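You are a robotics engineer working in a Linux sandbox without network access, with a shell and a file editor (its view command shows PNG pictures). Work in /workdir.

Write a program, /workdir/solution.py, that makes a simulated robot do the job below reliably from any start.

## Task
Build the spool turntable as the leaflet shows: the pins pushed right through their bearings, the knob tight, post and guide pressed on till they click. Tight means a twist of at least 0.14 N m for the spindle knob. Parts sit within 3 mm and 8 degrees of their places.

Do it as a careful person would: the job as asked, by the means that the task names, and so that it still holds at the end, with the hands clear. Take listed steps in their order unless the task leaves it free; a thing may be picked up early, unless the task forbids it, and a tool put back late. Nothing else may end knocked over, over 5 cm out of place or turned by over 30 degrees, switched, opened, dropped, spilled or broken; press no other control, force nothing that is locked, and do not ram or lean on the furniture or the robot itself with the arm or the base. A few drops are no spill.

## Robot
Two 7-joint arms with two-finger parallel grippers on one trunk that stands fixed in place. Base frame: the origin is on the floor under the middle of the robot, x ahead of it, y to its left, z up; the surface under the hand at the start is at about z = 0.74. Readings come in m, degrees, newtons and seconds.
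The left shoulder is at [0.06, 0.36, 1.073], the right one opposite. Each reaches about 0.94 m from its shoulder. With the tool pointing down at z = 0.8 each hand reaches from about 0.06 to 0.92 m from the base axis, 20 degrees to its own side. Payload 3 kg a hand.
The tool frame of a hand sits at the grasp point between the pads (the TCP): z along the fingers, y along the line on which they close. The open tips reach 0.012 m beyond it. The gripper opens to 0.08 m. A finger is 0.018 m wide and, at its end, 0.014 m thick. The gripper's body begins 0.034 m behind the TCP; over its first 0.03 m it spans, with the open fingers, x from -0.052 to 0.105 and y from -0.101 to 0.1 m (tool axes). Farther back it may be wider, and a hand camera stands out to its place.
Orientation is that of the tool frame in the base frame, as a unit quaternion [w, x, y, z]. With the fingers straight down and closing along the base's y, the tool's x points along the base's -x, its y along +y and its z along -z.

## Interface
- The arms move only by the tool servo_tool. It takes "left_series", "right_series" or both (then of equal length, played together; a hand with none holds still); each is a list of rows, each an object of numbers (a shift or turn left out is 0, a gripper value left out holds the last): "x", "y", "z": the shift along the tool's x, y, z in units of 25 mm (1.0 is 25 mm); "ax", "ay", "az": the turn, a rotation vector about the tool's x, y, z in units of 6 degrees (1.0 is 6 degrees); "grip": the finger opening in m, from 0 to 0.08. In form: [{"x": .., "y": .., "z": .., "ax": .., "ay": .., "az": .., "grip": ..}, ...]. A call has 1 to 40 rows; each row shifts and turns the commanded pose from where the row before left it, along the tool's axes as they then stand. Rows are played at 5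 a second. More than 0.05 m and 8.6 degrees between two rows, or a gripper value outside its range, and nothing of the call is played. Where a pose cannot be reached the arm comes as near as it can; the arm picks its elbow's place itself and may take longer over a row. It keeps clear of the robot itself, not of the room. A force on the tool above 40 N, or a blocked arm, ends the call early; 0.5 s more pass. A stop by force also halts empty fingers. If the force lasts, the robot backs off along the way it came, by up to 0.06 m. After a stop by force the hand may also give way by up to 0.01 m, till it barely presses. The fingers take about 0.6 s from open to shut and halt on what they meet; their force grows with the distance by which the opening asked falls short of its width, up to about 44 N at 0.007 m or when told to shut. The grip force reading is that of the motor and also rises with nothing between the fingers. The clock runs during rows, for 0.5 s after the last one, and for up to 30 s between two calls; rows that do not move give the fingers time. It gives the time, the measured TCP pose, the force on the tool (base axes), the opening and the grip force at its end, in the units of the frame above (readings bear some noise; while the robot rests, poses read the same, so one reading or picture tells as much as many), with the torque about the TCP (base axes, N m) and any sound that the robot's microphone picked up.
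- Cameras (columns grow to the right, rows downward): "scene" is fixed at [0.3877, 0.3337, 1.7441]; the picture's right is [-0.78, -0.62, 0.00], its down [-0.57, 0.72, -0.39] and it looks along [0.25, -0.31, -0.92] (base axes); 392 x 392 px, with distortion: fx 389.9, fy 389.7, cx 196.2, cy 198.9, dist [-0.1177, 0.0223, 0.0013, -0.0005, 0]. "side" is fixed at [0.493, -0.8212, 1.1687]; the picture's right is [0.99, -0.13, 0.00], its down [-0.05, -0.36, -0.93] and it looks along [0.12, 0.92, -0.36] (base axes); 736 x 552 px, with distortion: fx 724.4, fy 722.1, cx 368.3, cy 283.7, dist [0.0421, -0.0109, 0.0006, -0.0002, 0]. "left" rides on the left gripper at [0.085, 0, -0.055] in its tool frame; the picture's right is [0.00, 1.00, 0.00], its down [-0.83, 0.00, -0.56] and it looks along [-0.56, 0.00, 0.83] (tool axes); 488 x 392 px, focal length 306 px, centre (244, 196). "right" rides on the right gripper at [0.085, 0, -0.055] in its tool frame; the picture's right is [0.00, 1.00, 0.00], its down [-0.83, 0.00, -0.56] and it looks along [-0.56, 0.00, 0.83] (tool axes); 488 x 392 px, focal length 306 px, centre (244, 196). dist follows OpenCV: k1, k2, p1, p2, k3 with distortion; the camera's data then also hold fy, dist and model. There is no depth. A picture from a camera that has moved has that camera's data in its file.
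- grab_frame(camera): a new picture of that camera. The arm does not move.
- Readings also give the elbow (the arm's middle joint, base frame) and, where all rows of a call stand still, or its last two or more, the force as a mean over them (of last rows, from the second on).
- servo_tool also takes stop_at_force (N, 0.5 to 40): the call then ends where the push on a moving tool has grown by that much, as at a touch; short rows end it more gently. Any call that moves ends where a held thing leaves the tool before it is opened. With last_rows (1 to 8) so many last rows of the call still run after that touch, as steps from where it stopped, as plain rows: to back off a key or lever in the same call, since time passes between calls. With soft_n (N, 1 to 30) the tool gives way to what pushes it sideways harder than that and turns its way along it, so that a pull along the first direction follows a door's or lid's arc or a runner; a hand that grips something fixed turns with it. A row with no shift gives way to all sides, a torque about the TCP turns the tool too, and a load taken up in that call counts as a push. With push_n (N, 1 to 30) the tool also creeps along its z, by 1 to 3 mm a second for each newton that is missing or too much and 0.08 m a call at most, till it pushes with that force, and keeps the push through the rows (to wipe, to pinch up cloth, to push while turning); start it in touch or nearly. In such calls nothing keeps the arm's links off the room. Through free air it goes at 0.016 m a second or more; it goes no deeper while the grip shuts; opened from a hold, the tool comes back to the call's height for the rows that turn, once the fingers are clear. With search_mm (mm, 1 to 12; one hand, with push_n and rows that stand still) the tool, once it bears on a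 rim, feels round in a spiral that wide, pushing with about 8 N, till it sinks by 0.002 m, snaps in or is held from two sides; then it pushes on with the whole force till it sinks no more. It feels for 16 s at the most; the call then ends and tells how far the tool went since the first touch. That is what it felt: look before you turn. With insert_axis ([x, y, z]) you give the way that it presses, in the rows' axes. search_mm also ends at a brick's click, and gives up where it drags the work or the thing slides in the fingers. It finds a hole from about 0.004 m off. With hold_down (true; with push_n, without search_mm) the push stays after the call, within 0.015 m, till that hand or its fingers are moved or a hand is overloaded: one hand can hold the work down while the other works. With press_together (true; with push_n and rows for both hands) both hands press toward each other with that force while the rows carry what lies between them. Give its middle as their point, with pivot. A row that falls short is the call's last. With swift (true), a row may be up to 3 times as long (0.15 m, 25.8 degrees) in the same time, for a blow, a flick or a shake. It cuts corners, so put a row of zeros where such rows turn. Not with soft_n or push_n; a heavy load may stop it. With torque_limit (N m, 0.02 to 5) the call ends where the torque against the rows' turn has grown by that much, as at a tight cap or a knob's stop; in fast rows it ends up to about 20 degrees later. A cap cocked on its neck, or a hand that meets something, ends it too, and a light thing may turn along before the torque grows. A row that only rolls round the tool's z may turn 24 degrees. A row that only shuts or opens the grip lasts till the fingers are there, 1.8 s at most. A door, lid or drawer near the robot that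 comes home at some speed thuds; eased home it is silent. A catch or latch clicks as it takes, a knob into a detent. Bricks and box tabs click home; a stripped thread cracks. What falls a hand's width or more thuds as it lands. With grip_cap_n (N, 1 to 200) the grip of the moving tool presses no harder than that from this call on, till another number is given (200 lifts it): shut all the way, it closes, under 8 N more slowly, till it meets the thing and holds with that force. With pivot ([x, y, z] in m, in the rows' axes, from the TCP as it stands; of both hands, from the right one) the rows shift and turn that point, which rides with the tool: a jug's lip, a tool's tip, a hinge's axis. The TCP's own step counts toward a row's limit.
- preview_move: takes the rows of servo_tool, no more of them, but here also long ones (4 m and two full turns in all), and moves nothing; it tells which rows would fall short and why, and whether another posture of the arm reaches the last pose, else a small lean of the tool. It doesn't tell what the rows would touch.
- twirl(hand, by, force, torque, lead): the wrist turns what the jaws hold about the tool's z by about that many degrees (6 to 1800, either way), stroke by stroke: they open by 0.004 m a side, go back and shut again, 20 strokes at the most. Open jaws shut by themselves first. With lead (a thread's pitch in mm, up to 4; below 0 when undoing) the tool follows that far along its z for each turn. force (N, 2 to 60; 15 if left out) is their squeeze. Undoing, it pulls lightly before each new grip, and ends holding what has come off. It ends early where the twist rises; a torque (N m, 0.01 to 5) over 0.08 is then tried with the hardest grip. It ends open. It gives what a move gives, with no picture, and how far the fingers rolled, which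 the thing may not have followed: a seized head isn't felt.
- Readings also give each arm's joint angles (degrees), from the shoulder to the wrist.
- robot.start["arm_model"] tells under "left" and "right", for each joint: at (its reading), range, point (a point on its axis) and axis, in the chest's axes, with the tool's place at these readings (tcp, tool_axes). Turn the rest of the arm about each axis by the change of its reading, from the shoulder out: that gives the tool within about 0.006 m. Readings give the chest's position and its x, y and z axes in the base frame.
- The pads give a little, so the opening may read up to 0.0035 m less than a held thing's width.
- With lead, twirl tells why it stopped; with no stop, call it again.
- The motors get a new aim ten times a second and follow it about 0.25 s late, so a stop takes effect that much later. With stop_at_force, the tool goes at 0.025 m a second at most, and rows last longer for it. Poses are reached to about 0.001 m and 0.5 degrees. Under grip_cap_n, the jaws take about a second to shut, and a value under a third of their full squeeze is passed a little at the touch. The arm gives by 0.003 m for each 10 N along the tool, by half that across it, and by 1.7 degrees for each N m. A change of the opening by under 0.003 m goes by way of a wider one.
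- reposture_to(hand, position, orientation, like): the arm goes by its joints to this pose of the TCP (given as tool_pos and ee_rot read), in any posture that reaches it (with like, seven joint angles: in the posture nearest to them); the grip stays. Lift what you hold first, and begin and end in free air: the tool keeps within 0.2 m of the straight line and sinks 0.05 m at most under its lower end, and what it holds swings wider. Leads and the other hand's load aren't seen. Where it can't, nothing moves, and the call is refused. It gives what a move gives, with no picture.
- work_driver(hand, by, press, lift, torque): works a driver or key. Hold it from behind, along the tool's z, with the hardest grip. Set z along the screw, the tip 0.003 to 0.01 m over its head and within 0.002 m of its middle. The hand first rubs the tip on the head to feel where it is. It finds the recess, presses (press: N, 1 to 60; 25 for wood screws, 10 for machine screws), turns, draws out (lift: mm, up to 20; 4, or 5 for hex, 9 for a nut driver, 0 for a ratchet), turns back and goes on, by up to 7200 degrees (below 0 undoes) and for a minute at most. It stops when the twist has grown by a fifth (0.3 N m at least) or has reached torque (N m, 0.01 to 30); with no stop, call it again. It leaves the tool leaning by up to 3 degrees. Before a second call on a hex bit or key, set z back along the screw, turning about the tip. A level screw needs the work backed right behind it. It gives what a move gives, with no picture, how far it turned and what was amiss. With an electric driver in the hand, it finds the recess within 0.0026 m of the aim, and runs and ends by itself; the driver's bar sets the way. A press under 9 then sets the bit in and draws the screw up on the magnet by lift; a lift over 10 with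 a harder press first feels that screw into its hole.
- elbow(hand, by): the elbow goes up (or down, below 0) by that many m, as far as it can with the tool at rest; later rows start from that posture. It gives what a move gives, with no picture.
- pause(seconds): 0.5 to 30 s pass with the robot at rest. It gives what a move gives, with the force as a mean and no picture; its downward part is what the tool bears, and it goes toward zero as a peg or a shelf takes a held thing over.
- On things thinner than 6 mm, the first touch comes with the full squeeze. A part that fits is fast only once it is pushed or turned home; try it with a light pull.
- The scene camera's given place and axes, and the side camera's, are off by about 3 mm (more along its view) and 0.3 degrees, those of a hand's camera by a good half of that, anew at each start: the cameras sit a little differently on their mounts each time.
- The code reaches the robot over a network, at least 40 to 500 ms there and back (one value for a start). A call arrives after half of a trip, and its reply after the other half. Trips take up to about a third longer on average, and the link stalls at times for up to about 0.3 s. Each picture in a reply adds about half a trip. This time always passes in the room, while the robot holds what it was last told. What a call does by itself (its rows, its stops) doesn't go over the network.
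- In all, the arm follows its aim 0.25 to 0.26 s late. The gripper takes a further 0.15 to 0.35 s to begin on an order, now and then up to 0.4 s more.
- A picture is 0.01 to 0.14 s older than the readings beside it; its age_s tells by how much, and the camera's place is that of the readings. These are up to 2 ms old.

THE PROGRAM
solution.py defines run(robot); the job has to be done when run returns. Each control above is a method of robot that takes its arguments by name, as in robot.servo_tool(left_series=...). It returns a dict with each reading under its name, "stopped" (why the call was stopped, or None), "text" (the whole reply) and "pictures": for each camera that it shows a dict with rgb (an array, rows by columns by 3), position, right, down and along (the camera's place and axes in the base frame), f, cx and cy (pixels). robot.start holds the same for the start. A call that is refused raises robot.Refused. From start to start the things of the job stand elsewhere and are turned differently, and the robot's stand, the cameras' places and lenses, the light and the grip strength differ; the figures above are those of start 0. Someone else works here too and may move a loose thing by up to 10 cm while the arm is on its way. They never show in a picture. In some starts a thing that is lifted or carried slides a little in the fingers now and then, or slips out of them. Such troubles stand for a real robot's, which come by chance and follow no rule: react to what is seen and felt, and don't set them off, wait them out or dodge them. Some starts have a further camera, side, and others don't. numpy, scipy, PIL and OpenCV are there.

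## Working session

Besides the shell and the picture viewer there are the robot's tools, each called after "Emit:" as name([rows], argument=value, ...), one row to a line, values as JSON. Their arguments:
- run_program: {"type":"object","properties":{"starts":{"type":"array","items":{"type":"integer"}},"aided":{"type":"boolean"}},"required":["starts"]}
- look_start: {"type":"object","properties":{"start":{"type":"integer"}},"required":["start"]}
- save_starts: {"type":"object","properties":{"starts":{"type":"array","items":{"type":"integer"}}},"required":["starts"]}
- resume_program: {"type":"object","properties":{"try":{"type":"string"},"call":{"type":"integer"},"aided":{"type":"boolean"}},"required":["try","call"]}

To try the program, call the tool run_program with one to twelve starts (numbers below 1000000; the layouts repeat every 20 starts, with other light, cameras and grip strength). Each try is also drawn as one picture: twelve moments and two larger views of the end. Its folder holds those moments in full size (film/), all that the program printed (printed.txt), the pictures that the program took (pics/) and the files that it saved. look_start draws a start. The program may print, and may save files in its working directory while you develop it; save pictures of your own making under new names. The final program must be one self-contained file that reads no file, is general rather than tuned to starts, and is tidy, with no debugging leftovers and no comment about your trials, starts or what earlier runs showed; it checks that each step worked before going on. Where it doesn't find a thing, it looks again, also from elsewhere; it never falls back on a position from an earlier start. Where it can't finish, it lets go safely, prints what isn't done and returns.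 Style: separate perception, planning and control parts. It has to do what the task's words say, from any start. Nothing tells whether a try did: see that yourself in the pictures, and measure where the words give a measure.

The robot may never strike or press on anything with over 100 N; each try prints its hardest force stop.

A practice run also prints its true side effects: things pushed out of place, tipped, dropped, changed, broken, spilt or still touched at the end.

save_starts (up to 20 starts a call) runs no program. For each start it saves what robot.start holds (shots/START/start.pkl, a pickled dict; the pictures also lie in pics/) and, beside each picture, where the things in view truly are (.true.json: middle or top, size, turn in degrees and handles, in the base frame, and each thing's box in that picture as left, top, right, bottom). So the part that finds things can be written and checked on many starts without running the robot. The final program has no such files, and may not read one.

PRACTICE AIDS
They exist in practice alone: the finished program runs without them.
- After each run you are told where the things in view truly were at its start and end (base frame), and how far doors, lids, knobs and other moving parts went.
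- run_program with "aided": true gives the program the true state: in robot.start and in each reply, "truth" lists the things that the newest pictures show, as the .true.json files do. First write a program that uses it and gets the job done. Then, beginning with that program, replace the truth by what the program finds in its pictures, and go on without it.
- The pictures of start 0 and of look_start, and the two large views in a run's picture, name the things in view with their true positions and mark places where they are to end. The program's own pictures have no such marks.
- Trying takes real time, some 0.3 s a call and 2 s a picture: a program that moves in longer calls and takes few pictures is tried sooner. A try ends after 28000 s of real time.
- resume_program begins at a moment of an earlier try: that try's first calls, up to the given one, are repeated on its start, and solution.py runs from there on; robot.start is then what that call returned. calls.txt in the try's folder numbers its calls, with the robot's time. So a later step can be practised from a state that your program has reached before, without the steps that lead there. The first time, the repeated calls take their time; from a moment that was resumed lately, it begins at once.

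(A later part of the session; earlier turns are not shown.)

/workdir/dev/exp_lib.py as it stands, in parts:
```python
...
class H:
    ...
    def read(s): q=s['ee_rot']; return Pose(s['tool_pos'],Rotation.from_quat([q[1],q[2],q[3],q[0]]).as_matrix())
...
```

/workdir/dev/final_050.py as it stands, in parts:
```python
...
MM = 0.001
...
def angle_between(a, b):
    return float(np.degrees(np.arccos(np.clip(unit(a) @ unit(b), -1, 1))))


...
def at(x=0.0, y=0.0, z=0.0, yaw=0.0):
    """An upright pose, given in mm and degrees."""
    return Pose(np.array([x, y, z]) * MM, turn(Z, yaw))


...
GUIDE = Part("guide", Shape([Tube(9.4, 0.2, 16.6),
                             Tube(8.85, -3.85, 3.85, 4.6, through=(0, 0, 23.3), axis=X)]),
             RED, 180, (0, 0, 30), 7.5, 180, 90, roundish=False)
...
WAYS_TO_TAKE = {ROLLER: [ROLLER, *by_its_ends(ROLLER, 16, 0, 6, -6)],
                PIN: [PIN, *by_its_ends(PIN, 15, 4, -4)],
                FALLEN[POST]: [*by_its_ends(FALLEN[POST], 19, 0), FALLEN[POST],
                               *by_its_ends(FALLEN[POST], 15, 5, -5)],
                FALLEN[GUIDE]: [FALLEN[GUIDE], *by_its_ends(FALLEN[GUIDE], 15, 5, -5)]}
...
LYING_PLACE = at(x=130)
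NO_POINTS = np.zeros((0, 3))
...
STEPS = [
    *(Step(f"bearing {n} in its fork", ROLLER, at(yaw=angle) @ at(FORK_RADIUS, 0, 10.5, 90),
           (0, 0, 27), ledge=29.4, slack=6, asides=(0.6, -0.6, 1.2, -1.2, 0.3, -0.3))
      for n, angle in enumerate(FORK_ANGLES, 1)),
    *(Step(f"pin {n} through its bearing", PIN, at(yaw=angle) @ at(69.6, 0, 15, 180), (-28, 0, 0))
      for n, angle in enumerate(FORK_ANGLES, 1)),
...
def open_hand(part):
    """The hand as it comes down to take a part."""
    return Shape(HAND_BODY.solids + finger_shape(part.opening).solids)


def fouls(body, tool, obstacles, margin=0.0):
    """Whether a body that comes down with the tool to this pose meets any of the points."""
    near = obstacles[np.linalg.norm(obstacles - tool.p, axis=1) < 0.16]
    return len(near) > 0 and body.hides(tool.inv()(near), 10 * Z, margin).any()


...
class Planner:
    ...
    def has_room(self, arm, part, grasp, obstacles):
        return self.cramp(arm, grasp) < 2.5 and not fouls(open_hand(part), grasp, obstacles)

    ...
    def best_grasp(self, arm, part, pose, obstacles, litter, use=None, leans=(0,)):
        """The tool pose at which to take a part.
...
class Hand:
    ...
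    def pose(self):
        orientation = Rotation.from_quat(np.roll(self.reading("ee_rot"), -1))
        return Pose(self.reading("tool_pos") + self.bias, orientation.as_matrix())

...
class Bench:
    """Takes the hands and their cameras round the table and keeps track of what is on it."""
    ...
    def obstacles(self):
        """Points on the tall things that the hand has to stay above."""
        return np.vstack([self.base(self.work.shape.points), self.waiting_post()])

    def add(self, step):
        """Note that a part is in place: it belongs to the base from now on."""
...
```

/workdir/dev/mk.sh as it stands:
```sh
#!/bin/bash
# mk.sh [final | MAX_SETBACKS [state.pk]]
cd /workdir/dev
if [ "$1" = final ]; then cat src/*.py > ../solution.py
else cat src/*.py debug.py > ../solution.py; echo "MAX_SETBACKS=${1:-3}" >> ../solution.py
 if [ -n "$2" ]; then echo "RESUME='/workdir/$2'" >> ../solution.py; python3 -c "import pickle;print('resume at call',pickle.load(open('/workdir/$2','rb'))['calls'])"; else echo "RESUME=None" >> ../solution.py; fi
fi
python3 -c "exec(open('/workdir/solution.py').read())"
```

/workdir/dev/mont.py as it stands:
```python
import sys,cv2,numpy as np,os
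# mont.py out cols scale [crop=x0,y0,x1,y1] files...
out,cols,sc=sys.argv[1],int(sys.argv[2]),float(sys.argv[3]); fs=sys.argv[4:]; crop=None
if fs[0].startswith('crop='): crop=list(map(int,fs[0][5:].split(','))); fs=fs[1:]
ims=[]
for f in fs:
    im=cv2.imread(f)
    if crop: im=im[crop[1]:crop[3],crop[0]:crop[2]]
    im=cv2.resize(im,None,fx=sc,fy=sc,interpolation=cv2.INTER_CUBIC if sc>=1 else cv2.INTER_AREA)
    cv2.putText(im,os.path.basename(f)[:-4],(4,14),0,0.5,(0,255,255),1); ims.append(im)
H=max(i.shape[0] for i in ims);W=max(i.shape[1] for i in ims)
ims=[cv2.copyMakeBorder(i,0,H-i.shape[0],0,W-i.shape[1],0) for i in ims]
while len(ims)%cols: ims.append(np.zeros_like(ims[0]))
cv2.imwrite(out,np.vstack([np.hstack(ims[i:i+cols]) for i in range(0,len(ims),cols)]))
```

```bash
cd /workdir && ls runs/050_start86/pics/*.png | wc -l; ls runs/050_start86/pics/ | grep png | tr '\n' ' '; cat runs/050_start86/pics/667_left.json; awk '{printf "%s:%s%s ", $1,$2, ($4=="grab_frame"?"G":($4=="servo_tool"?"":$4))}' runs/050_start86/calls.txt | cut -c1-3500
```

```text
125
000_left.png 000_right.png 000_scene.png 000_side.png 004_right.png 006_right.png 008_right.png 011_right.png 013_right.png 016_right.png 018_right.png 022_left.png 025_left.png 027_left.png 030_left.png 033_left.png 036_left.png 038_left.png 041_left.png 052_left.png 055_left.png 071_left.png 074_left.png 076_left.png 078_left.png 090_left.png 094_left.png 105_left.png 108_left.png 110_left.png 112_left.png 114_left.png 126_left.png 129_left.png 131_left.png 133_left.png 135_left.png 138_left.png 140_left.png 142_left.png 151_left.png 165_left.png 174_left.png 187_left.png 189_left.png 191_left.png 204_left.png 208_right.png 210_right.png 212_right.png 214_right.png 216_right.png 218_right.png 221_right.png 223_right.png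 231_right.png 243_right.png 245_right.png 248_right.png 258_right.png 261_right.png 283_right.png 286_left.png 288_left.png 290_left.png 301_left.png 304_left.png 316_left.png 321_left.png 323_left.png 325_left.png 327_left.png 336_left.png 339_left.png 351_left.png 356_left.png 358_left.png 360_left.png 362_left.png 371_left.png 375_left.png 387_left.png 402_left.png 404_left.png 407_right.png 409_right.png 411_right.png 414_right.png 417_right.png 419_right.png 421_right.png 431_right.png 434_right.png 445_right.png 448_left.png 450_left.png 452_left.png 462_left.png 466_left.png 482_left.png 485_right.png 487_right.png 490_right.png 500_right.png 503_right.png 514_right.png 516_right.png 518_right.png 521_right.png 531_right.png 534_right.png 601_right.png 603_right.png 606_left.png 608_left.png 610_left.png 621_left.png 624_left.png 635_left.png 637_left.png 639_left.png 641_left.png 651_left.png 654_left.png 667_left.png {"position": [0.2822, 0.0724, 0.8994], "right": [-0.1746, 0.9846, 0.0016], "down": [0.8133, 0.1433, 0.564], "along": [0.5551, 0.0998, -0.8258], "f": 306.0, "cx": 244.0, "cy": 196.0, "age_s": 0.039}1:3.0 2:5.4 3:5.6G 4:7.7 5:7.8G 6:9.9 7:10.0G 8:14.0 9:14.1G 10:16.6 11:16.7G 12:19.4 13:19.6G 14:22.1 15:22.2G 16:24.5 17:27.9 18:28.1G 19:30.4 20:30.5G 21:33.4 22:33.5G 23:36.0 24:36.2G 25:69.8 26:70.0G 27:85.6 28:85.8G 29:88.7 30:88.8G 31:92.8 32:93.0G 33:94.7 34:95.5 35:96.3 36:98.4 37:99.4 38:100.6 39:102.9 40:107.1 41:107.4G 42:109.9 43:111.5 44:111.7G 45:113.3 46:114.2 47:115.0 48:117.4 49:118.5 50:119.5 51:123.0 52:124.1 53:124.9 54:126.5 55:128.3 56:130.5 57:130.7G 58:135.6 59:135.7G 60:138.5 61:138.6G 62:142.6 63:142.8G 64:144.3 65:145.1 66:145.9 67:146.8 68:148.8 69:150.0 70:151.3 71:153.5 72:157.1 73:157.3G 74:159.6 75:161.0 76:161.2G 77:162.9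 78:163.7 79:164.5 80:168.3 81:169.5 82:170.3 83:171.6 84:173.4 85:175.7 86:175.8G 87:179.5 88:179.6G 89:181.9 90:182.0G 91:184.1 92:184.2G 93:187.8 94:187.9G 95:189.7 96:190.5 97:192.7 98:193.8 99:195.0 100:197.1 101:198.3 102:199.4 103:203.6 104:203.7G 105:221.6 106:221.7G 107:224.1 108:224.2G 109:228.1 110:228.2G 111:230.5 112:230.7G 113:233.4 114:233.5G 115:236.0 116:236.1G 117:245.5 118:245.6G 119:247.1 120:247.9 121:248.8 122:250.8 123:251.9 124:253.1 125:255.3 126:255.5G 127:259.4 128:261.7 129:262.5 130:263.4 131:264.2 132:268.2 133:269.5 134:270.6 135:271.9 136:274.1 137:276.7 138:276.9G 139:278.6 140:279.4 141:280.4 142:281.2 143:283.3 144:284.5 145:285.9 146:288.4 147:288.5G 148:292.3 149:294.7 150:295.5 151:296.4 152:297.2 153:300.9 154:302.0 155:303.2 156:305.5 157:310.1 158:310.3G 159:312.6 160:312.8G 161:315.9 162:316.0G 163:317.8 164:318.6 165:319.4 166:320.3 167:322.5 168:323.7 169:324.8 170:327.0 171:331.3 172:332.6 173:336.0 174:336.1G 175:355.4 176:359.1 177:359.2G 178:361.1 179:361.3G 180:363.4 181:363.5G 182:368.2 183:368.4G 184:370.9 185:371.1G 186:373.8 187:373.9G 188:376.4 189:376.6G 190:385.1 191:385.2G 192:386.5 193:387.4 194:388.2 195:390.2 196:391.3 197:392.5 198:394.6 199:394.7G 200:399.1 201:401.5 202:402.4 203:403.2 204:404.0 205:408.0 206:409.2 207:410.5 208:412.7 209:416.4 210:416.5G 211:419.2 212:419.3G 213:423.3 214:423.4G 215:424.9 216:425.8 217:426.6 218:427.4 219:429.7 220:430.9 221:432.1 222:434.4 223:438.9 224:439.0G 225:441.6 226:443.0 227:443.1G 228:444.9 229:445.7 230:446.6 231:448.9 232:450.0 233:451.0 234:452.4 235:453.5 236:454.5 237:456.1 238:457.1 239:458.1 240:459.7 241:462.4 242:463.4 243:464.3 244:465.5 245:467.3 246:469.6 247:469.7G 248:474.9 249:477.3 250:477.5G 251:481.4 252:481.5G 253:487.5 254:487.7G 255:489.4 256:490.2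 257:491.1 258:491.9 259:493.9 260:495.1 261:496.4 262:498.4 263:502.1 264:502.2G 265:505.0 266:506.4 267:506.6G 268:508.3 269:509.2 270:510.0 271:510.8 272:511.7 273:513.3 274:514.6 275:515.8 276:519.1 277:519.9 278:520.9 279:521.1G 280:522.9 281:525.0 282:527.4 283:527.5G 284:531.9 285:532.0G 286:535.6 287:535.7G 288:543.9 289:544.0G 290:545.5 291:546.3 292:548.4 293:549.6 294:550.8 295:553.1 296:556.8 297:557.0G 298:559.8 299:561.6 300:561.8G 301:563.6 302:564.4 303:565.2 304:566.1 305:566.9 306:568.8 307:569.9 308:570.9 309:574.1 310:575.0 311:576.0 312:576.1G 313:577.9 314:579.9 315:581.6 316:581.7G 317:586.1 318:586.4G 319:589.2 320:589.4G 321:594.5 322:594.6G 323:596.1 324:597.0 325:597.8 326:600.1 327:601.4 328:602.7 329:605.0 330:610.0 331:610.1G 332:613.0 333:614.7 334:614.8G 335:616.8 336:617.6 337:618.4 338:619.3 339:620.2 340:622.0 341:623.1 342:624.2 343:627.4 344:628.3 345:629.3 346:629.4G 347:631.3 348:633.4 349:637.6 350:638.8 351:639.7 352:640.5 353:641.4 354:643.6 355:644.8 356:646.1 357:647.6 358
```

```bash
cd /workdir && dev/mk.sh final && md5sum solution.py dev/final_050.py
```

```text
a2da6afa2030017bd78bff8fff40a236  solution.py
a2da6afa2030017bd78bff8fff40a236  dev/final_050.py
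```

Emit:
run_program(starts=[90,91,92,93,94,95,96,97,98,99])

```text
start 90: the program ran to its end; ended at 1582 s after 589 calls; force stops 0; side effects: none; picture: runs/052_start90/film.png
truly, at the start (base frame, m): turntable base middle [0.697, -0.007, 0.772], turned -91.0 degrees; ball bearing middle [0.699, 0.394, 0.757], turned 2.0 degrees; axle pin middle [0.609, 0.39, 0.753], turned -178.0 degrees; ball bearing middle [0.701, 0.339, 0.757], turned 2.0 degrees; axle pin middle [0.611, 0.335, 0.753], turned -178.0 degrees; ball bearing middle [0.704, 0.284, 0.757], turned 2.0 degrees; axle pin middle [0.614, 0.28, 0.753], turned -178.0 degrees; spool platter middle [0.626, -0.244, 0.756], turned -85.0 degrees; ball bearing middle [0.653, 0.223, 0.749], turned 44.0 degrees; spool collar middle [0.807, -0.368, 0.747], turned -5.0 degrees; spindle knob middle [0.52, -0.088, 0.746], turned -119.0 degrees; guide post middle [0.709, 0.199, 0.777], turned -88.0 degrees; filament guide middle [0.554, 0.035, 0.756], turned -31.0 degrees; platter tray middle [0.63, -0.289, 0.746], turned -85.0 degrees; bearing tray middle [0.645, 0.292, 0.748], turned -88.0 degrees; turntable leaflet middle [0.94, 0.001, 0.873], turned -98.0 degrees
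truly, at the end (base frame, m): turntable base middle [0.662, 0.007, 0.772], turned -82.0 degrees; ball bearing middle [0.616, 0.005, 0.761], turned 129.0 degrees; axle pin middle [0.712, 0.015, 0.762], turned -112.0 degrees; ball bearing middle [0.65, 0.088, 0.761], turned 8.0 degrees; axle pin middle [0.649, 0.096, 0.762], turned -172.0 degrees; ball bearing middle [0.706, 0.018, 0.761], turned 69.0 degrees; axle pin middle [0.611, 0.0, 0.762], turned 128.0 degrees; spool platter middle [0.657, 0.037, 0.782], turned -75.0 degrees; ball bearing middle [0.657, 0.037, 0.79], turned -10.0 degrees; spool collar middle [0.657, 0.037, 0.784], turned 78.0 degrees; spindle knob middle [0.657, 0.037, 0.801], turned 90.0 degrees; guide post middle [0.675, -0.084, 0.78], turned -125.0 degrees; filament guide middle [0.554, 0.035, 0.756], turned -31.0 degrees; printed pulley middle [0.548, -0.68, 0.753], turned -90.0 degrees; printed cube middle [0.548, -0.77, 0.757], turned -82.0 degrees; green wiping cloth middle [0.606, 0.732, 0.763], its own corners [[0.567, 0.837, 0.742], [0.571, 0.749, 0.741], [0.671, 0.653, 0.741], [0.578, 0.778, 0.764]], 18% lying open
platter on the spindle: the platter is no longer where it was seen.
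guide clicked onto the post: the jaws did not get hold of the guide.
guide clicked onto the post: the jaws did not get hold of the guide.
guide clicked onto the post: the jaws did not get hold of the guide.
guide clicked onto the post: the jaws did not get hold of the guide.
guide clicked onto the post: the jaws did not get hold of the guide.
guide clicked onto the post: the jaws did not get hold of the guide.
guide clicked onto the post: the jaws did not get hold of the guide.
guide clicked onto the post: the jaws did not get hold of the guide.
guide clicked onto the post: the jaws did not get hold of the guide.
guide clicked onto the post: the jaws did not get hold of the guide.
guide clicked onto the post: the jaws did not get hold of the guide.
guide clicked onto the post: the jaws did not get hold of the guide.
Stopped: guide clicked onto the post failed 12 times.
Not done: guide clicked onto the post.

start 91: the program ran to its end; ended at 894 s after 479 calls; force stops 0; side effects: none; picture: runs/052_start91/film.png
truly, at the start (base frame, m): turntable base middle [0.487, 0.156, 0.772], turned -139.0 degrees; ball bearing middle [0.607, 0.55, 0.757], turned 0.0 degrees; axle pin middle [0.517, 0.55, 0.753], turned -180.0 degrees; ball bearing middle [0.607, 0.495, 0.757], turned 0.0 degrees; axle pin middle [0.517, 0.495, 0.753], turned -180.0 degrees; ball bearing middle [0.607, 0.44, 0.757], turned 0.0 degrees; axle pin middle [0.517, 0.44, 0.753], turned -180.0 degrees; spool platter middle [0.548, -0.085, 0.756], turned -90.0 degrees; ball bearing middle [0.56, 0.4, 0.749], turned -90.0 degrees; spool collar middle [0.504, -0.341, 0.747], turned 71.0 degrees; spindle knob middle [0.463, -0.21, 0.752], turned 115.0 degrees; guide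 post middle [0.608, 0.355, 0.777], turned -90.0 degrees; filament guide middle [0.462, 0.354, 0.762], turned 134.0 degrees; platter tray middle [0.548, -0.13, 0.746], turned -90.0 degrees; bearing tray middle [0.548, 0.45, 0.748], turned -90.0 degrees; turntable leaflet middle [0.858, 0.175, 0.873], turned -109.0 degrees
truly, at the end (base frame, m): turntable base middle [0.498, 0.153, 0.772], turned -129.0 degrees; ball bearing middle [0.536, 0.127, 0.761], turned 21.0 degrees; axle pin middle [0.459, 0.186, 0.762], turned -99.0 degrees; ball bearing middle [0.55, 0.216, 0.761], turned -39.0 degrees; axle pin middle [0.555, 0.222, 0.762], turned 141.0 degrees; ball bearing middle [0.466, 0.184, 0.761], turned -99.0 degrees; axle pin middle [0.538, 0.12, 0.762], turned 21.0 degrees; spool platter middle [0.517, 0.177, 0.782], turned -117.0 degrees; ball bearing middle [0.517, 0.176, 0.79], turned 2.0 degrees; spool collar middle [0.517, 0.176, 0.784], turned 168.0 degrees; spindle knob middle [0.517, 0.176, 0.801], turned -63.0 degrees; guide post middle [0.44, 0.082, 0.78], turned -117.0 degrees; filament guide middle [0.44, 0.082, 0.815], turned 51.0 degrees; printed pulley middle [0.448, -0.53, 0.753], turned -90.0 degrees; printed cube middle [0.448, -0.62, 0.757], turned -82.0 degrees; cable clip packet middle [0.548, -0.525, 0.753], turned -86.0 degrees
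The turntable is built.

start 92: the program ran to its end; ended at 956 s after 470 calls; force stops 0; side effects: none; picture: runs/052_start92/film.png
truly, at the start (base frame, m): turntable base middle [0.619, -0.003, 0.772], turned -177.0 degrees; ball bearing middle [0.691, 0.374, 0.757], turned 5.0 degrees; axle pin middle [0.601, 0.366, 0.753], turned -175.0 degrees; ball bearing middle [0.696, 0.319, 0.757], turned 5.0 degrees; axle pin middle [0.606, 0.311, 0.753], turned -175.0 degrees; ball bearing middle [0.701, 0.264, 0.757], turned 5.0 degrees; axle pin middle [0.611, 0.256, 0.753], turned -175.0 degrees; spool platter middle [0.67, -0.23, 0.756], turned -153.0 degrees; ball bearing middle [0.658, 0.22, 0.749], turned -85.0 degrees; spool collar middle [0.582, -0.504, 0.747], turned -8.0 degrees; spindle knob middle [0.499, -0.387, 0.746], turned 2.0 degrees; guide post middle [0.71, 0.18, 0.777], turned -85.0 degrees; filament guide middle [0.569, 0.197, 0.762], turned 47.0 degrees; bearing tray middle [0.642, 0.269, 0.748], turned -85.0 degrees; platter tray middle [0.648, -0.28, 0.746], turned -90.0 degrees
truly, at the end (base frame, m): turntable base middle [0.622, -0.007, 0.772], turned -168.0 degrees; ball bearing middle [0.616, 0.038, 0.761], turned 42.0 degrees; axle pin middle [0.709, 0.012, 0.762], turned -78.0 degrees; ball bearing middle [0.702, 0.011, 0.761], turned -78.0 degrees; axle pin middle [0.611, 0.044, 0.762], turned 42.0 degrees; ball bearing middle [0.635, -0.05, 0.761], turned 162.0 degrees; axle pin middle [0.633, -0.057, 0.762], turned 162.0 degrees; spool platter middle [0.651, 0.0, 0.782], turned -159.0 degrees; ball bearing middle [0.651, 0.0, 0.79], turned -108.0 degrees; spool collar middle [0.651, 0.0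, 0.784], turned 77.0 degrees; spindle knob middle [0.651, 0.0, 0.801], turned -128.0 degrees; guide post middle [0.532, -0.026, 0.78], turned -117.0 degrees; filament guide middle [0.532, -0.026, 0.815], turned 13.0 degrees; printed pulley middle [0.548, -0.68, 0.753], turned -90.0 degrees; printed cube middle [0.548, -0.77, 0.757], turned -82.0 degrees; green wiping cloth middle [0.606, 0.732, 0.763], its own corners [[0.567, 0.837, 0.742], [0.571, 0.749, 0.741], [0.671, 0.653, 0.741], [0.578, 0.778, 0.764]], 18% lying open
pin 1 through its bearing: the pin did not go through.
The turntable is built.

start 93: the program ran to its end; ended at 867 s after 459 calls; force stops 0; side effects: none; picture: runs/052_start93/film.png
truly, at the start (base frame, m): turntable base middle [0.601, 0.172, 0.772], turned -161.0 degrees; ball bearing middle [0.656, 0.55, 0.757], turned 0.0 degrees; axle pin middle [0.566, 0.55, 0.753], turned -180.0 degrees; ball bearing middle [0.656, 0.495, 0.757], turned 0.0 degrees; axle pin middle [0.566, 0.495, 0.753], turned -180.0 degrees; ball bearing middle [0.656, 0.44, 0.757], turned 0.0 degrees; axle pin middle [0.566, 0.44, 0.753], turned -180.0 degrees; spool platter middle [0.63, -0.105, 0.756], turned -132.0 degrees; ball bearing middle [0.61, 0.4, 0.749], turned -90.0 degrees; spool collar middle [0.661, -0.322, 0.747], turned 81.0 degrees; spindle knob middle [0.455, -0.338, 0.746], turned -4.0 degrees; guide post middle [0.658, 0.355, 0.777], turned -90.0 degrees; filament guide middle [0.435, 0.263, 0.756], turned 1.0 degrees; platter tray middle [0.626, -0.115, 0.746], turned -82.0 degrees; turntable leaflet middle [0.882, 0.106, 0.873], turned -92.0 degrees; bearing tray middle [0.598, 0.45, 0.748], turned -90.0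 degrees
truly, at the end (base frame, m): turntable base middle [0.554, 0.133, 0.772], turned -160.0 degrees; ball bearing middle [0.573, 0.092, 0.761], turned 170.0 degrees; axle pin middle [0.639, 0.163, 0.762], turned -70.0 degrees; ball bearing middle [0.543, 0.176, 0.761], turned -130.0 degrees; axle pin middle [0.538, 0.181, 0.762], turned -130.0 degrees; ball bearing middle [0.632, 0.16, 0.761], turned 109.0 degrees; axle pin middle [0.572, 0.084, 0.762], turned 170.0 degrees; spool platter middle [0.583, 0.143, 0.782], turned -39.0 degrees; ball bearing middle [0.583, 0.143, 0.79], turned -21.0 degrees; spool collar middle [0.583, 0.143, 0.784], turned 70.0 degrees; spindle knob middle [0.583, 0.143, 0.801], turned 173.0 degrees; guide post middle [0.468, 0.102, 0.78], turned -116.0 degrees; filament guide middle [0.468, 0.102, 0.815], turned 20.0 degrees; printed pulley middle [0.498, -0.53, 0.753], turned -90.0 degrees; printed cube middle [0.498, -0.62, 0.757], turned -82.0 degrees; cable clip packet middle [0.598, -0.525, 0.753], turned -86.0 degrees
truly, parts that move: white carton left top flap turns from 90 (shut) to 0 (open) degrees: 0 at the start, 0 to 0 on the way, 0 at the end
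The turntable is built.

start 94: the program ran to its end; ended at 845 s after 491 calls; force stops 0; side effects: none; picture: runs/052_start94/film.png
truly, at the start (base frame, m): turntable base middle [0.624, 0.047, 0.772], turned 180.0 degrees; ball bearing middle [0.59, 0.395, 0.757], turned -5.0 degrees; axle pin middle [0.5, 0.402, 0.753], turned 175.0 degrees; ball bearing middle [0.585, 0.34, 0.757], turned -5.0 degrees; axle pin middle [0.495, 0.348, 0.753], turned 175.0 degrees; ball bearing middle [0.58, 0.285, 0.757], turned -5.0 degrees; axle pin middle [0.491, 0.293, 0.753], turned 175.0 degrees; spool platter middle [0.526, -0.196, 0.756], turned -179.0 degrees; ball bearing middle [0.53, 0.249, 0.749], turned -95.0 degrees; spool collar middle [0.589, -0.366, 0.753], turned -91.0 degrees; spindle knob middle [0.619, -0.47, 0.746], turned -124.0 degrees; guide post middle [0.574, 0.2, 0.777], turned -95.0 degrees; filament guide middle [0.472, 0.172, 0.762], turned 83.0 degrees; bearing tray middle [0.523, 0.3, 0.748], turned -95.0 degrees; platter tray middle [0.538, -0.25, 0.746], turned -103.0 degrees
truly, at the end (base frame, m): turntable base middle [0.626, 0.045, 0.772], turned -176.0 degrees; ball bearing middle [0.633, 0.0, 0.761], turned -26.0 degrees; axle pin middle [0.63, -0.006, 0.762], turned -26.0 degrees; ball bearing middle [0.627, 0.09, 0.761], turned 34.0 degrees; axle pin middle [0.622, 0.096, 0.762], turned 34.0 degrees; ball bearing middle [0.708, 0.051, 0.761], turned -86.0 degrees; axle pin middle [0.715, 0.051, 0.762], turned -86.0 degrees; spool platter middle [0.656, 0.047, 0.782], turned 127.0 degrees; ball bearing middle [0.655, 0.047, 0.79], turned -17.0 degrees; spool collar middle [0.655, 0.047, 0.784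], turned -133.0 degrees; spindle knob middle [0.656, 0.047, 0.801], turned 131.0 degrees; guide post middle [0.534, 0.038, 0.78], turned -123.0 degrees; filament guide middle [0.534, 0.038, 0.815], turned 4.0 degrees; printed pulley middle [0.448, -0.68, 0.753], turned -90.0 degrees; green wiping cloth middle [0.506, 0.732, 0.763], its own corners [[0.467, 0.837, 0.742], [0.471, 0.749, 0.741], [0.571, 0.653, 0.741], [0.478, 0.778, 0.764]], 18% lying open; cable clip packet middle [0.548, -0.675, 0.753], turned -86.0 degrees
The turntable is built.

start 95: the program ran to its end; ended at 869 s after 477 calls; force stops 0; side effects: none; picture: runs/052_start95/film.png
truly, at the start (base frame, m): turntable base middle [0.519, 0.072, 0.772], turned -94.0 degrees; ball bearing middle [0.548, 0.451, 0.757], turned -5.0 degrees; axle pin middle [0.458, 0.459, 0.753], turned 175.0 degrees; ball bearing middle [0.543, 0.396, 0.757], turned -5.0 degrees; axle pin middle [0.453, 0.404, 0.753], turned 175.0 degrees; ball bearing middle [0.538, 0.341, 0.757], turned -5.0 degrees; axle pin middle [0.448, 0.35, 0.753], turned 175.0 degrees; spool platter middle [0.52, -0.186, 0.756], turned -79.0 degrees; ball bearing middle [0.488, 0.306, 0.749], turned -95.0 degrees; spool collar middle [0.534, -0.446, 0.747], turned 66.0 degrees; spindle knob middle [0.348, -0.188, 0.746], turned 66.0 degrees; guide post middle [0.531, 0.256, 0.777], turned -95.0 degrees; filament guide middle [0.402, 0.283, 0.762], turned -37.0 degrees; bearing tray middle [0.48, 0.357, 0.748], turned -95.0 degrees; platter tray middle [0.528, -0.23, 0.746], turned -79.0 degrees; turntable leaflet middle [0.822, 0.175, 0.873], turned -92.0 degrees
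truly, at the end (base frame, m): turntable base middle [0.521, 0.079, 0.772], turned -96.0 degrees; ball bearing middle [0.529, 0.16, 0.761], turned 174.0 degrees; axle pin middle [0.53, 0.168, 0.762], turned 174.0 degrees; ball bearing middle [0.566, 0.078, 0.761], turned 54.0 degrees; axle pin middle [0.572, 0.073, 0.762], turned 54.0 degrees; ball bearing middle [0.476, 0.087, 0.761], turned -66.0 degrees; axle pin middle [0.47, 0.085, 0.762], turned 114.0 degrees; spool platter middle [0.524, 0.108, 0.782], turned -39.0 degrees; ball bearing middle [0.524, 0.109, 0.79], turned -28.0 degrees; spool collar middle [0.524, 0.108, 0.784], turned 90.0 degrees; spindle knob middle [0.524, 0.109, 0.801], turned 167.0 degrees; guide post middle [0.511, -0.013, 0.78], turned -110.0 degrees; filament guide middle [0.511, -0.013, 0.815], turned -97.0 degrees; printed pulley middle [0.398, -0.63, 0.753], turned -90.0 degrees; cable clip packet middle [0.498, -0.625, 0.753], turned -86.0 degrees; printed cube middle [0.398, -0.72, 0.757], turned -82.0 degrees
The turntable is built.

start 96: the program ran to its end; ended at 813 s after 463 calls; force stops 0; side effects: none; picture: runs/052_start96/film.png
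truly, at the start (base frame, m): turntable base middle [0.531, 0.008, 0.772], turned 83.0 degrees; ball bearing middle [0.657, 0.4, 0.757], turned 0.0 degrees; axle pin middle [0.567, 0.4, 0.753], turned -180.0 degrees; ball bearing middle [0.657, 0.345, 0.757], turned 0.0 degrees; axle pin middle [0.567, 0.345, 0.753], turned -180.0 degrees; ball bearing middle [0.657, 0.29, 0.757], turned 0.0 degrees; axle pin middle [0.567, 0.29, 0.753], turned -180.0 degrees; spool platter middle [0.618, -0.231, 0.756], turned -18.0 degrees; ball bearing middle [0.61, 0.25, 0.749], turned -90.0 degrees; spool collar middle [0.449, -0.221, 0.747], turned -30.0 degrees; spindle knob middle [0.486, -0.474, 0.746], turned -21.0 degrees; guide post middle [0.658, 0.205, 0.777], turned -90.0 degrees; filament guide middle [0.538, 0.233, 0.762], turned -166.0 degrees; platter tray middle [0.598, -0.28, 0.746], turned -90.0 degrees; bearing tray middle [0.598, 0.3, 0.748], turned -90.0 degrees; turntable leaflet middle [0.945, 0.022, 0.873], turned -93.0 degrees
truly, at the end (base frame, m): turntable base middle [0.533, 0.01, 0.772], turned 86.0 degrees; ball bearing middle [0.488, 0.009, 0.761], turned 56.0 degrees; axle pin middle [0.482, 0.013, 0.762], turned 56.0 degrees; ball bearing middle [0.527, -0.072, 0.761], turned -4.0 degrees; axle pin middle [0.526, -0.079, 0.762], turned -4.0 degrees; ball bearing middle [0.578, 0.002, 0.761], turned 116.0 degrees; axle pin middle [0.585, 0.006, 0.762], turned 116.0 degrees; spool platter middle [0.531, -0.02, 0.782], turned -33.0 degrees; ball bearing middle [0.531, -0.021, 0.79], turned -16.0 degrees; spool collar middle [0.531, -0.021, 0.784], turned -19.0 degrees; spindle knob middle [0.531, -0.02, 0.801], turned 155.0 degrees; guide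 post middle [0.54, 0.101, 0.78], turned -170.0 degrees; filament guide middle [0.54, 0.101, 0.815], turned -94.0 degrees; printed pulley middle [0.498, -0.68, 0.753], turned -90.0 degrees; printed cube middle [0.498, -0.77, 0.757], turned -82.0 degrees; cable clip packet middle [0.598, -0.675, 0.753], turned -86.0 degrees
The turntable is built.

start 97: the program ran to its end; ended at 959 s after 490 calls; force stops 0; side effects: none; picture: runs/052_start97/film.png
truly, at the start (base frame, m): turntable base middle [0.594, 0.083, 0.772], turned -88.0 degrees; ball bearing middle [0.609, 0.46, 0.757], turned 1.0 degrees; axle pin middle [0.519, 0.458, 0.753], turned -179.0 degrees; ball bearing middle [0.61, 0.405, 0.757], turned 1.0 degrees; axle pin middle [0.52, 0.403, 0.753], turned -179.0 degrees; ball bearing middle [0.611, 0.35, 0.757], turned 1.0 degrees; axle pin middle [0.521, 0.348, 0.753], turned -179.0 degrees; spool platter middle [0.53, -0.171, 0.756], turned -94.0 degrees; ball bearing middle [0.566, 0.309, 0.749], turned -89.0 degrees; spool collar middle [0.445, -0.432, 0.747], turned 25.0 degrees; spindle knob middle [0.654, -0.397, 0.746], turned 59.0 degrees; guide post middle [0.615, 0.265, 0.777], turned -89.0 degrees; filament guide middle [0.42, 0.147, 0.756], turned 162.0 degrees; bearing tray middle [0.553, 0.359, 0.748], turned -89.0 degrees; platter tray middle [0.527, -0.216, 0.746], turned -94.0 degrees; turntable leaflet middle [0.871, 0.067, 0.873], turned -98.0 degrees
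truly, at the end (base frame, m): turntable base middle [0.6, 0.081, 0.772], turned -81.0 degrees; ball bearing middle [0.555, 0.078, 0.761], turned -51.0 degrees; axle pin middle [0.586, 0.169, 0.762], turned 9.0 degrees; ball bearing middle [0.644, 0.092, 0.761], turned 69.0 degrees; axle pin middle [0.652, 0.089, 0.762], turned 69.0 degrees; ball bearing middle [0.587, 0.161, 0.761], turned 9.0 degrees; axle pin middle [0.549, 0.073, 0.762], turned 129.0 degrees; spool platter middle [0.596, 0.11, 0.782], turned -138.0 degrees; ball bearing middle [0.595, 0.11, 0.79], turned -21.0 degrees; spool collar middle [0.596, 0.11, 0.784], turned 109.0 degrees; spindle knob middle [0.595, 0.111, 0.801], turned -43.0 degrees; guide post middle [0.615, -0.01, 0.78], turned -124.0 degrees; filament guide middle [0.615, -0.01, 0.815], turned -81.0 degrees; printed pulley middle [0.448, -0.63, 0.753], turned -90.0 degrees; printed cube middle [0.448, -0.72, 0.757], turned -82.0 degrees; cable clip packet middle [0.548, -0.625, 0.753], turned -86.0 degrees
platter on the spindle: the platter is no longer where it was seen.
The turntable is built.

start 98: the program ran to its end; ended at 882 s after 455 calls; force stops 0; side effects: none; picture: runs/052_start98/film.png
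truly, at the start (base frame, m): turntable base middle [0.602, -0.01, 0.772], turned 90.0 degrees; ball bearing middle [0.589, 0.393, 0.757], turned -2.0 degrees; axle pin middle [0.499, 0.396, 0.753], turned 178.0 degrees; ball bearing middle [0.587, 0.338, 0.757], turned -2.0 degrees; axle pin middle [0.497, 0.341, 0.753], turned 178.0 degrees; ball bearing middle [0.585, 0.283, 0.757], turned -2.0 degrees; axle pin middle [0.495, 0.286, 0.753], turned 178.0 degrees; spool platter middle [0.521, -0.218, 0.756], turned -90.0 degrees; ball bearing middle [0.54, 0.224, 0.749], turned 149.0 degrees; spool collar middle [0.661, -0.5, 0.747], turned -112.0 degrees; spindle knob middle [0.403, -0.297, 0.746], turned -168.0 degrees; guide post middle [0.584, 0.198, 0.777], turned -92.0 degrees; filament guide middle [0.449, 0.174, 0.762], turned -111.0 degrees; platter tray middle [0.548, -0.28, 0.746], turned -90.0 degrees; bearing tray middle [0.527, 0.295, 0.748], turned -92.0 degrees; turntable leaflet middle [0.859, 0.094, 0.873], turned -74.0 degrees
truly, at the end (base frame, m): turntable base middle [0.602, -0.013, 0.772], turned 93.0 degrees; ball bearing middle [0.557, -0.019, 0.761], turned 63.0 degrees; axle pin middle [0.55, -0.016, 0.762], turned 63.0 degrees; ball bearing middle [0.606, -0.095, 0.761], turned 3.0 degrees; axle pin middle [0.607, -0.103, 0.762], turned -177.0 degrees; ball bearing middle [0.647, -0.014, 0.761], turned -57.0 degrees; axle pin middle [0.653, -0.01, 0.762], turned -57.0 degrees; spool platter middle [0.604, -0.043, 0.782], turned -144.0 degrees; ball bearing middle [0.603, -0.043, 0.79], turned 100.0 degrees; spool collar middle [0.604, -0.042, 0.784], turned -34.0 degrees; spindle knob middle [0.603, -0.043, 0.801], turned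 40.0 degrees; guide post middle [0.596, 0.079, 0.78], turned -119.0 degrees; filament guide middle [0.596, 0.079, 0.815], turned -86.0 degrees; printed pulley middle [0.448, -0.68, 0.753], turned -90.0 degrees; green wiping cloth middle [0.506, 0.732, 0.763], its own corners [[0.466, 0.837, 0.742], [0.471, 0.75, 0.741], [0.57, 0.653, 0.741], [0.478, 0.778, 0.764]], 18% lying open; cable clip packet middle [0.548, -0.675, 0.753], turned -86.0 degrees
The turntable is built.

start 99: the program ran to its end; ended at 812 s after 445 calls; force stops 0; side effects: none; picture: runs/052_start99/film.png
truly, at the start (base frame, m): turntable base middle [0.571, 0.11, 0.772], turned -76.0 degrees; ball bearing middle [0.56, 0.5, 0.757], turned 1.0 degrees; axle pin middle [0.47, 0.499, 0.753], turned -179.0 degrees; ball bearing middle [0.56, 0.445, 0.757], turned 1.0 degrees; axle pin middle [0.47, 0.444, 0.753], turned -179.0 degrees; ball bearing middle [0.561, 0.39, 0.757], turned 1.0 degrees; axle pin middle [0.471, 0.389, 0.753], turned -179.0 degrees; spool platter middle [0.521, -0.127, 0.756], turned -167.0 degrees; ball bearing middle [0.515, 0.35, 0.749], turned -89.0 degrees; spool collar middle [0.72, -0.271, 0.747], turned -177.0 degrees; spindle knob middle [0.457, -0.388, 0.746], turned -59.0 degrees; guide post middle [0.564, 0.305, 0.777], turned -89.0 degrees; filament guide middle [0.418, 0.308, 0.762], turned -116.0 degrees; bearing tray middle [0.502, 0.4, 0.748], turned -89.0 degrees; platter tray middle [0.498, -0.18, 0.746], turned -90.0 degrees
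truly, at the end (base frame, m): turntable base middle [0.578, 0.113, 0.772], turned -67.0 degrees; ball bearing middle [0.546, 0.189, 0.761], turned -157.0 degrees; axle pin middle [0.543, 0.196, 0.762], turned -157.0 degrees; ball bearing middle [0.535, 0.1, 0.761], turned 143.0 degrees; axle pin middle [0.53, 0.094, 0.762], turned 143.0 degrees; ball bearing middle [0.618, 0.134, 0.761], turned -97.0 degrees; axle pin middle [0.625, 0.133, 0.762], turned -97.0 degrees; spool platter middle [0.566, 0.141, 0.782], turned 172.0 degrees; ball bearing middle [0.566, 0.141, 0.79], turned -6.0 degrees; spool collar middle [0.566, 0.142, 0.784], turned 145.0 degrees; spindle knob middle [0.566, 0.141, 0.801], turned -166.0 degrees; guide post middle [0.613, 0.029, 0.78], turned -172.0 degrees; filament guide middle [0.613, 0.029, 0.815], turned -67.0 degrees; printed pulley middle [0.398, -0.58, 0.753], turned -90.0 degrees; printed cube middle [0.398, -0.67, 0.757], turned -82.0 degrees; cable clip packet middle [0.498, -0.575, 0.753], turned -86.0 degrees
platter on the spindle: the platter is no longer where it was seen.
The turntable is built.
```

```bash
cd /workdir; ls runs/052_start90/pics/*.png | tail -58 | xargs -n1 basename | tr '\n' ' '; python3 dev/mont.py v/a.png 4 0.8 $(ls runs/052_start90/pics/*.png | tail -8); tail -22 runs/052_start90/calls.txt | tr '\n' ';'; for f in $(ls runs/052_start90/pics/*.json | tail -5); do cat $f; echo; done
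```

```text
376_right.png 385_right.png 388_right.png 460_right.png 463_right.png 466_left.png 468_left.png 470_left.png 479_left.png 482_left.png 494_left.png 496_left.png 498_left.png 500_left.png 506_left.png 509_left.png 511_left.png 513_left.png 519_left.png 522_left.png 524_left.png 526_left.png 532_left.png 535_left.png 537_left.png 539_left.png 545_left.png 548_left.png 550_left.png 552_left.png 558_left.png 560_left.png 563_left.png 565_left.png 571_left.png 573_left.png 575_left.png 578_left.png 584_left.png 586_left.png 588_left.png 590_left.png 596_left.png 599_left.png 601_left.png 603_left.png 609_left.png 611_left.png 613_left.png 615_left.png 622_left.png 624_left.png 626_left.png 628_left.png 634_left.png 637_left.png 639_left.png 641_left.png 568 1501.0 s grab_frame;569 1505.0 s servo_tool;570 1505.2 s grab_frame;571 1514.2 s servo_tool;572 1514.5 s grab_frame;573 1516.7 s servo_tool;574 1517.9 s servo_tool;575 1518.8 s servo_tool;576 1520.6 s servo_tool;577 1525.8 s servo_tool;578 1526.0 s grab_frame;579 1557.0 s servo_tool;580 1557.3 s grab_frame;581 1561.2 s servo_tool;582 1561.5 s grab_frame;583 1570.6 s servo_tool;584 1570.8 s grab_frame;585 1572.8 s servo_tool;586 1574.1 s servo_tool;587 1575.0 s servo_tool;588 1576.8 s servo_tool;589 1581.4 s servo_tool;{"position": [0.5988, 0.1088, 0.8564], "right": [0.8648, -0.5021, -0.0026], "down": [-0.4138, -0.7157, 0.5626], "along": [-0.2843, -0.4855, -0.8267], "f": 306.0, "cx": 244.0, "cy": 196.0, "age_s": 0.032}
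{"position": [0.5494, 0.0356, 1.0516], "right": [0.0018, 1.0, 0.0071], "down": [0.9435, -0.0041, 0.3314], "along": [0.3314, 0.0061, -0.9435], "f": 306.0, "cx": 244.0, "cy": 196.0, "age_s": 0.017}
{"position": [0.4597, 0.1169, 0.9009], "right": [0.001, 1.0, 0.0044], "down": [0.83, -0.0034, 0.5577], "along": [0.5578, 0.003, -0.83], "f": 306.0, "cx": 244.0, "cy": 196.0, "age_s": 0.026}
{"position": [0.4562, -0.0466, 0.8965], "right": [-0.0007, 1.0, 0.004], "down": [0.8238, -0.0016, 0.567], "along": [0.567, 0.0037, -0.8238], "f": 306.0, "cx": 244.0, "cy": 196.0, "age_s": 0.041}
{"position": [0.5978, 0.1077, 0.8554], "right": [0.8609, -0.5088, -0.003], "down": [-0.4206, -0.7149, 0.5587], "along": [-0.2863, -0.4797, -0.8294], "f": 306.0, "cx": 244.0, "cy": 196.0, "age_s": 0.038}
```

View /workdir/v/a.png

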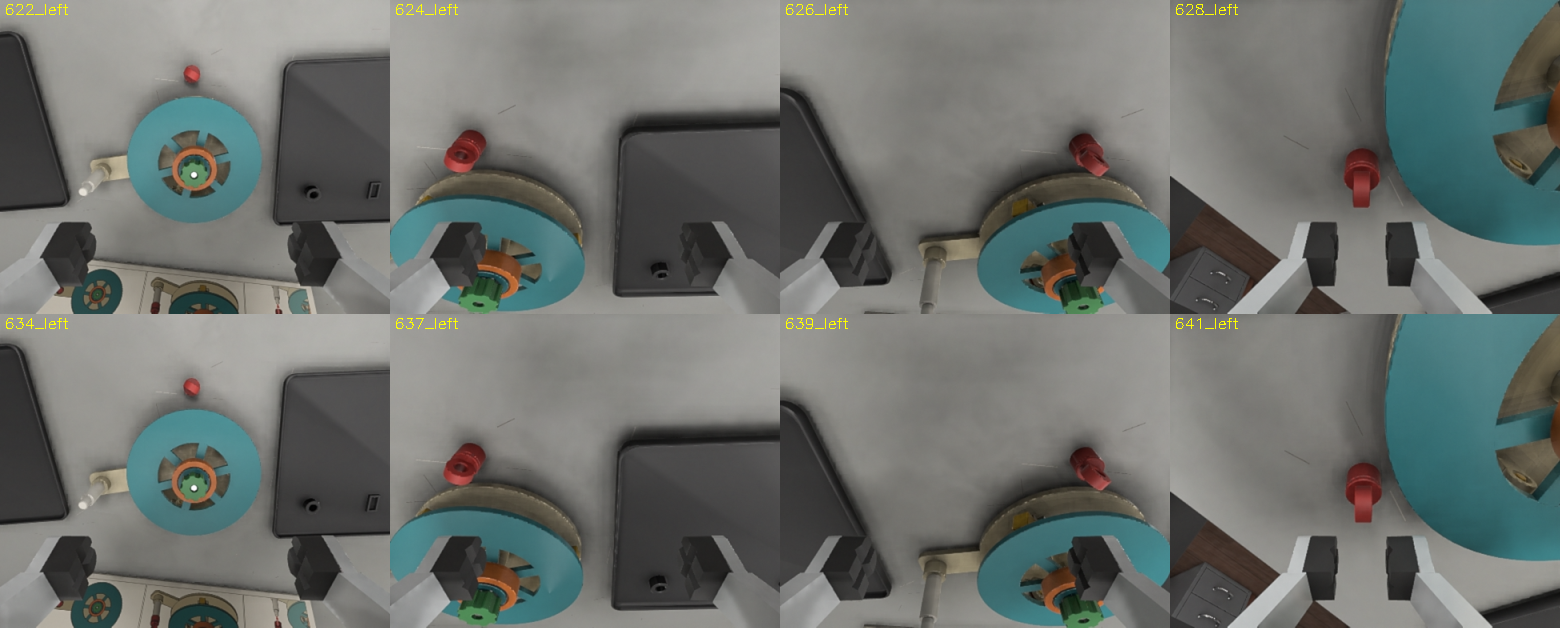

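```bash
cd /workdir && cat > dev/t_room.py <<'EOF'
import sys,pickle,time,glob
exec(open(sys.argv[1]).read())
np.set_printoptions(suppress=True,precision=1)
st=pickle.load(open(glob.glob('shots/10/start.pkl')[0],'rb'))
class R: start=st
b=Bench(R); b.base=at(657,37,740,-82)
for s in STEPS[:11]: b.add(s)
arm=b.hands[1].arm; pl=b.planner; ob=b.obstacles()
a=np.radians(np.arange(0,360,.5)); dense=np.vstack([ob,b.base(np.c_[.08*np.cos(a),.08*np.sin(a),0*a+.0371])])
def show(pose):
    out=[]
    for w in WAYS_TO_TAKE.get(GUIDE,[GUIDE]):
        for leans in ([(0,)] if w is GUIDE else [])+[range(-24,37,12)]:
            t=time.time()
            use=(STEPS[11],b.base) if leans==(0,) else (replace(STEPS[11],seat=LYING_PLACE),at(330,100,740))
            g=pl.best_grasp(arm,w,pose,ob,NO_POINTS,use,leans)
            out.append(f"[w{w.width:.0f} yaw{g.yaw:.0f} lean{angle_between(g.z,-Z):.0f} z{g.p[2]/MM-740:.0f} room {int(pl.has_room(arm,w,g,ob))} hits {int(fouls(open_hand(w),g,dense))}/{int(fouls(open_hand(w),g,dense,2*MM))} {time.time()-t:.1f}s]")
    print(pose.p[:2]/MM,round(pose.yaw),*out)
show(at(554,35,740,-31))
if len(sys.argv)>2:
  for r in (88,95,103,110,118):
    for yaw in (0,45,90): show(at(657-r,37,740,yaw))
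EOF
python3 dev/t_room.py dev/final_050.py; cat dev/x_res.py; grep -n "grab_frame" runs/052_start90/calls.txt | awk '$1+0>425 && $1+0<460' | tr '\n' ';'
```

```text
[554.  35.] -31 [w8 yaw-121 lean0 z30 room 1 hits 1/1 0.1s] [w8 yaw-121 lean0 z30 room 1 hits 1/1 0.4s]
_r0=_restore
def _restore(b):
    _r0(b); b.troubled=True; _S['calls']=CALL
    for h in b.hands: h.aim=h.pose
    b.leads[LEAD[0]]=[at(*LEAD[1:])]
432:432 899.9 s grab_frame;435:435 904.7 s grab_frame;446:446 923.5 s grab_frame;448:448 927.1 s grab_frame;450:450 930.3 s grab_frame;452:452 937.8 s grab_frame;458:458 949.3 s grab_frame;
```

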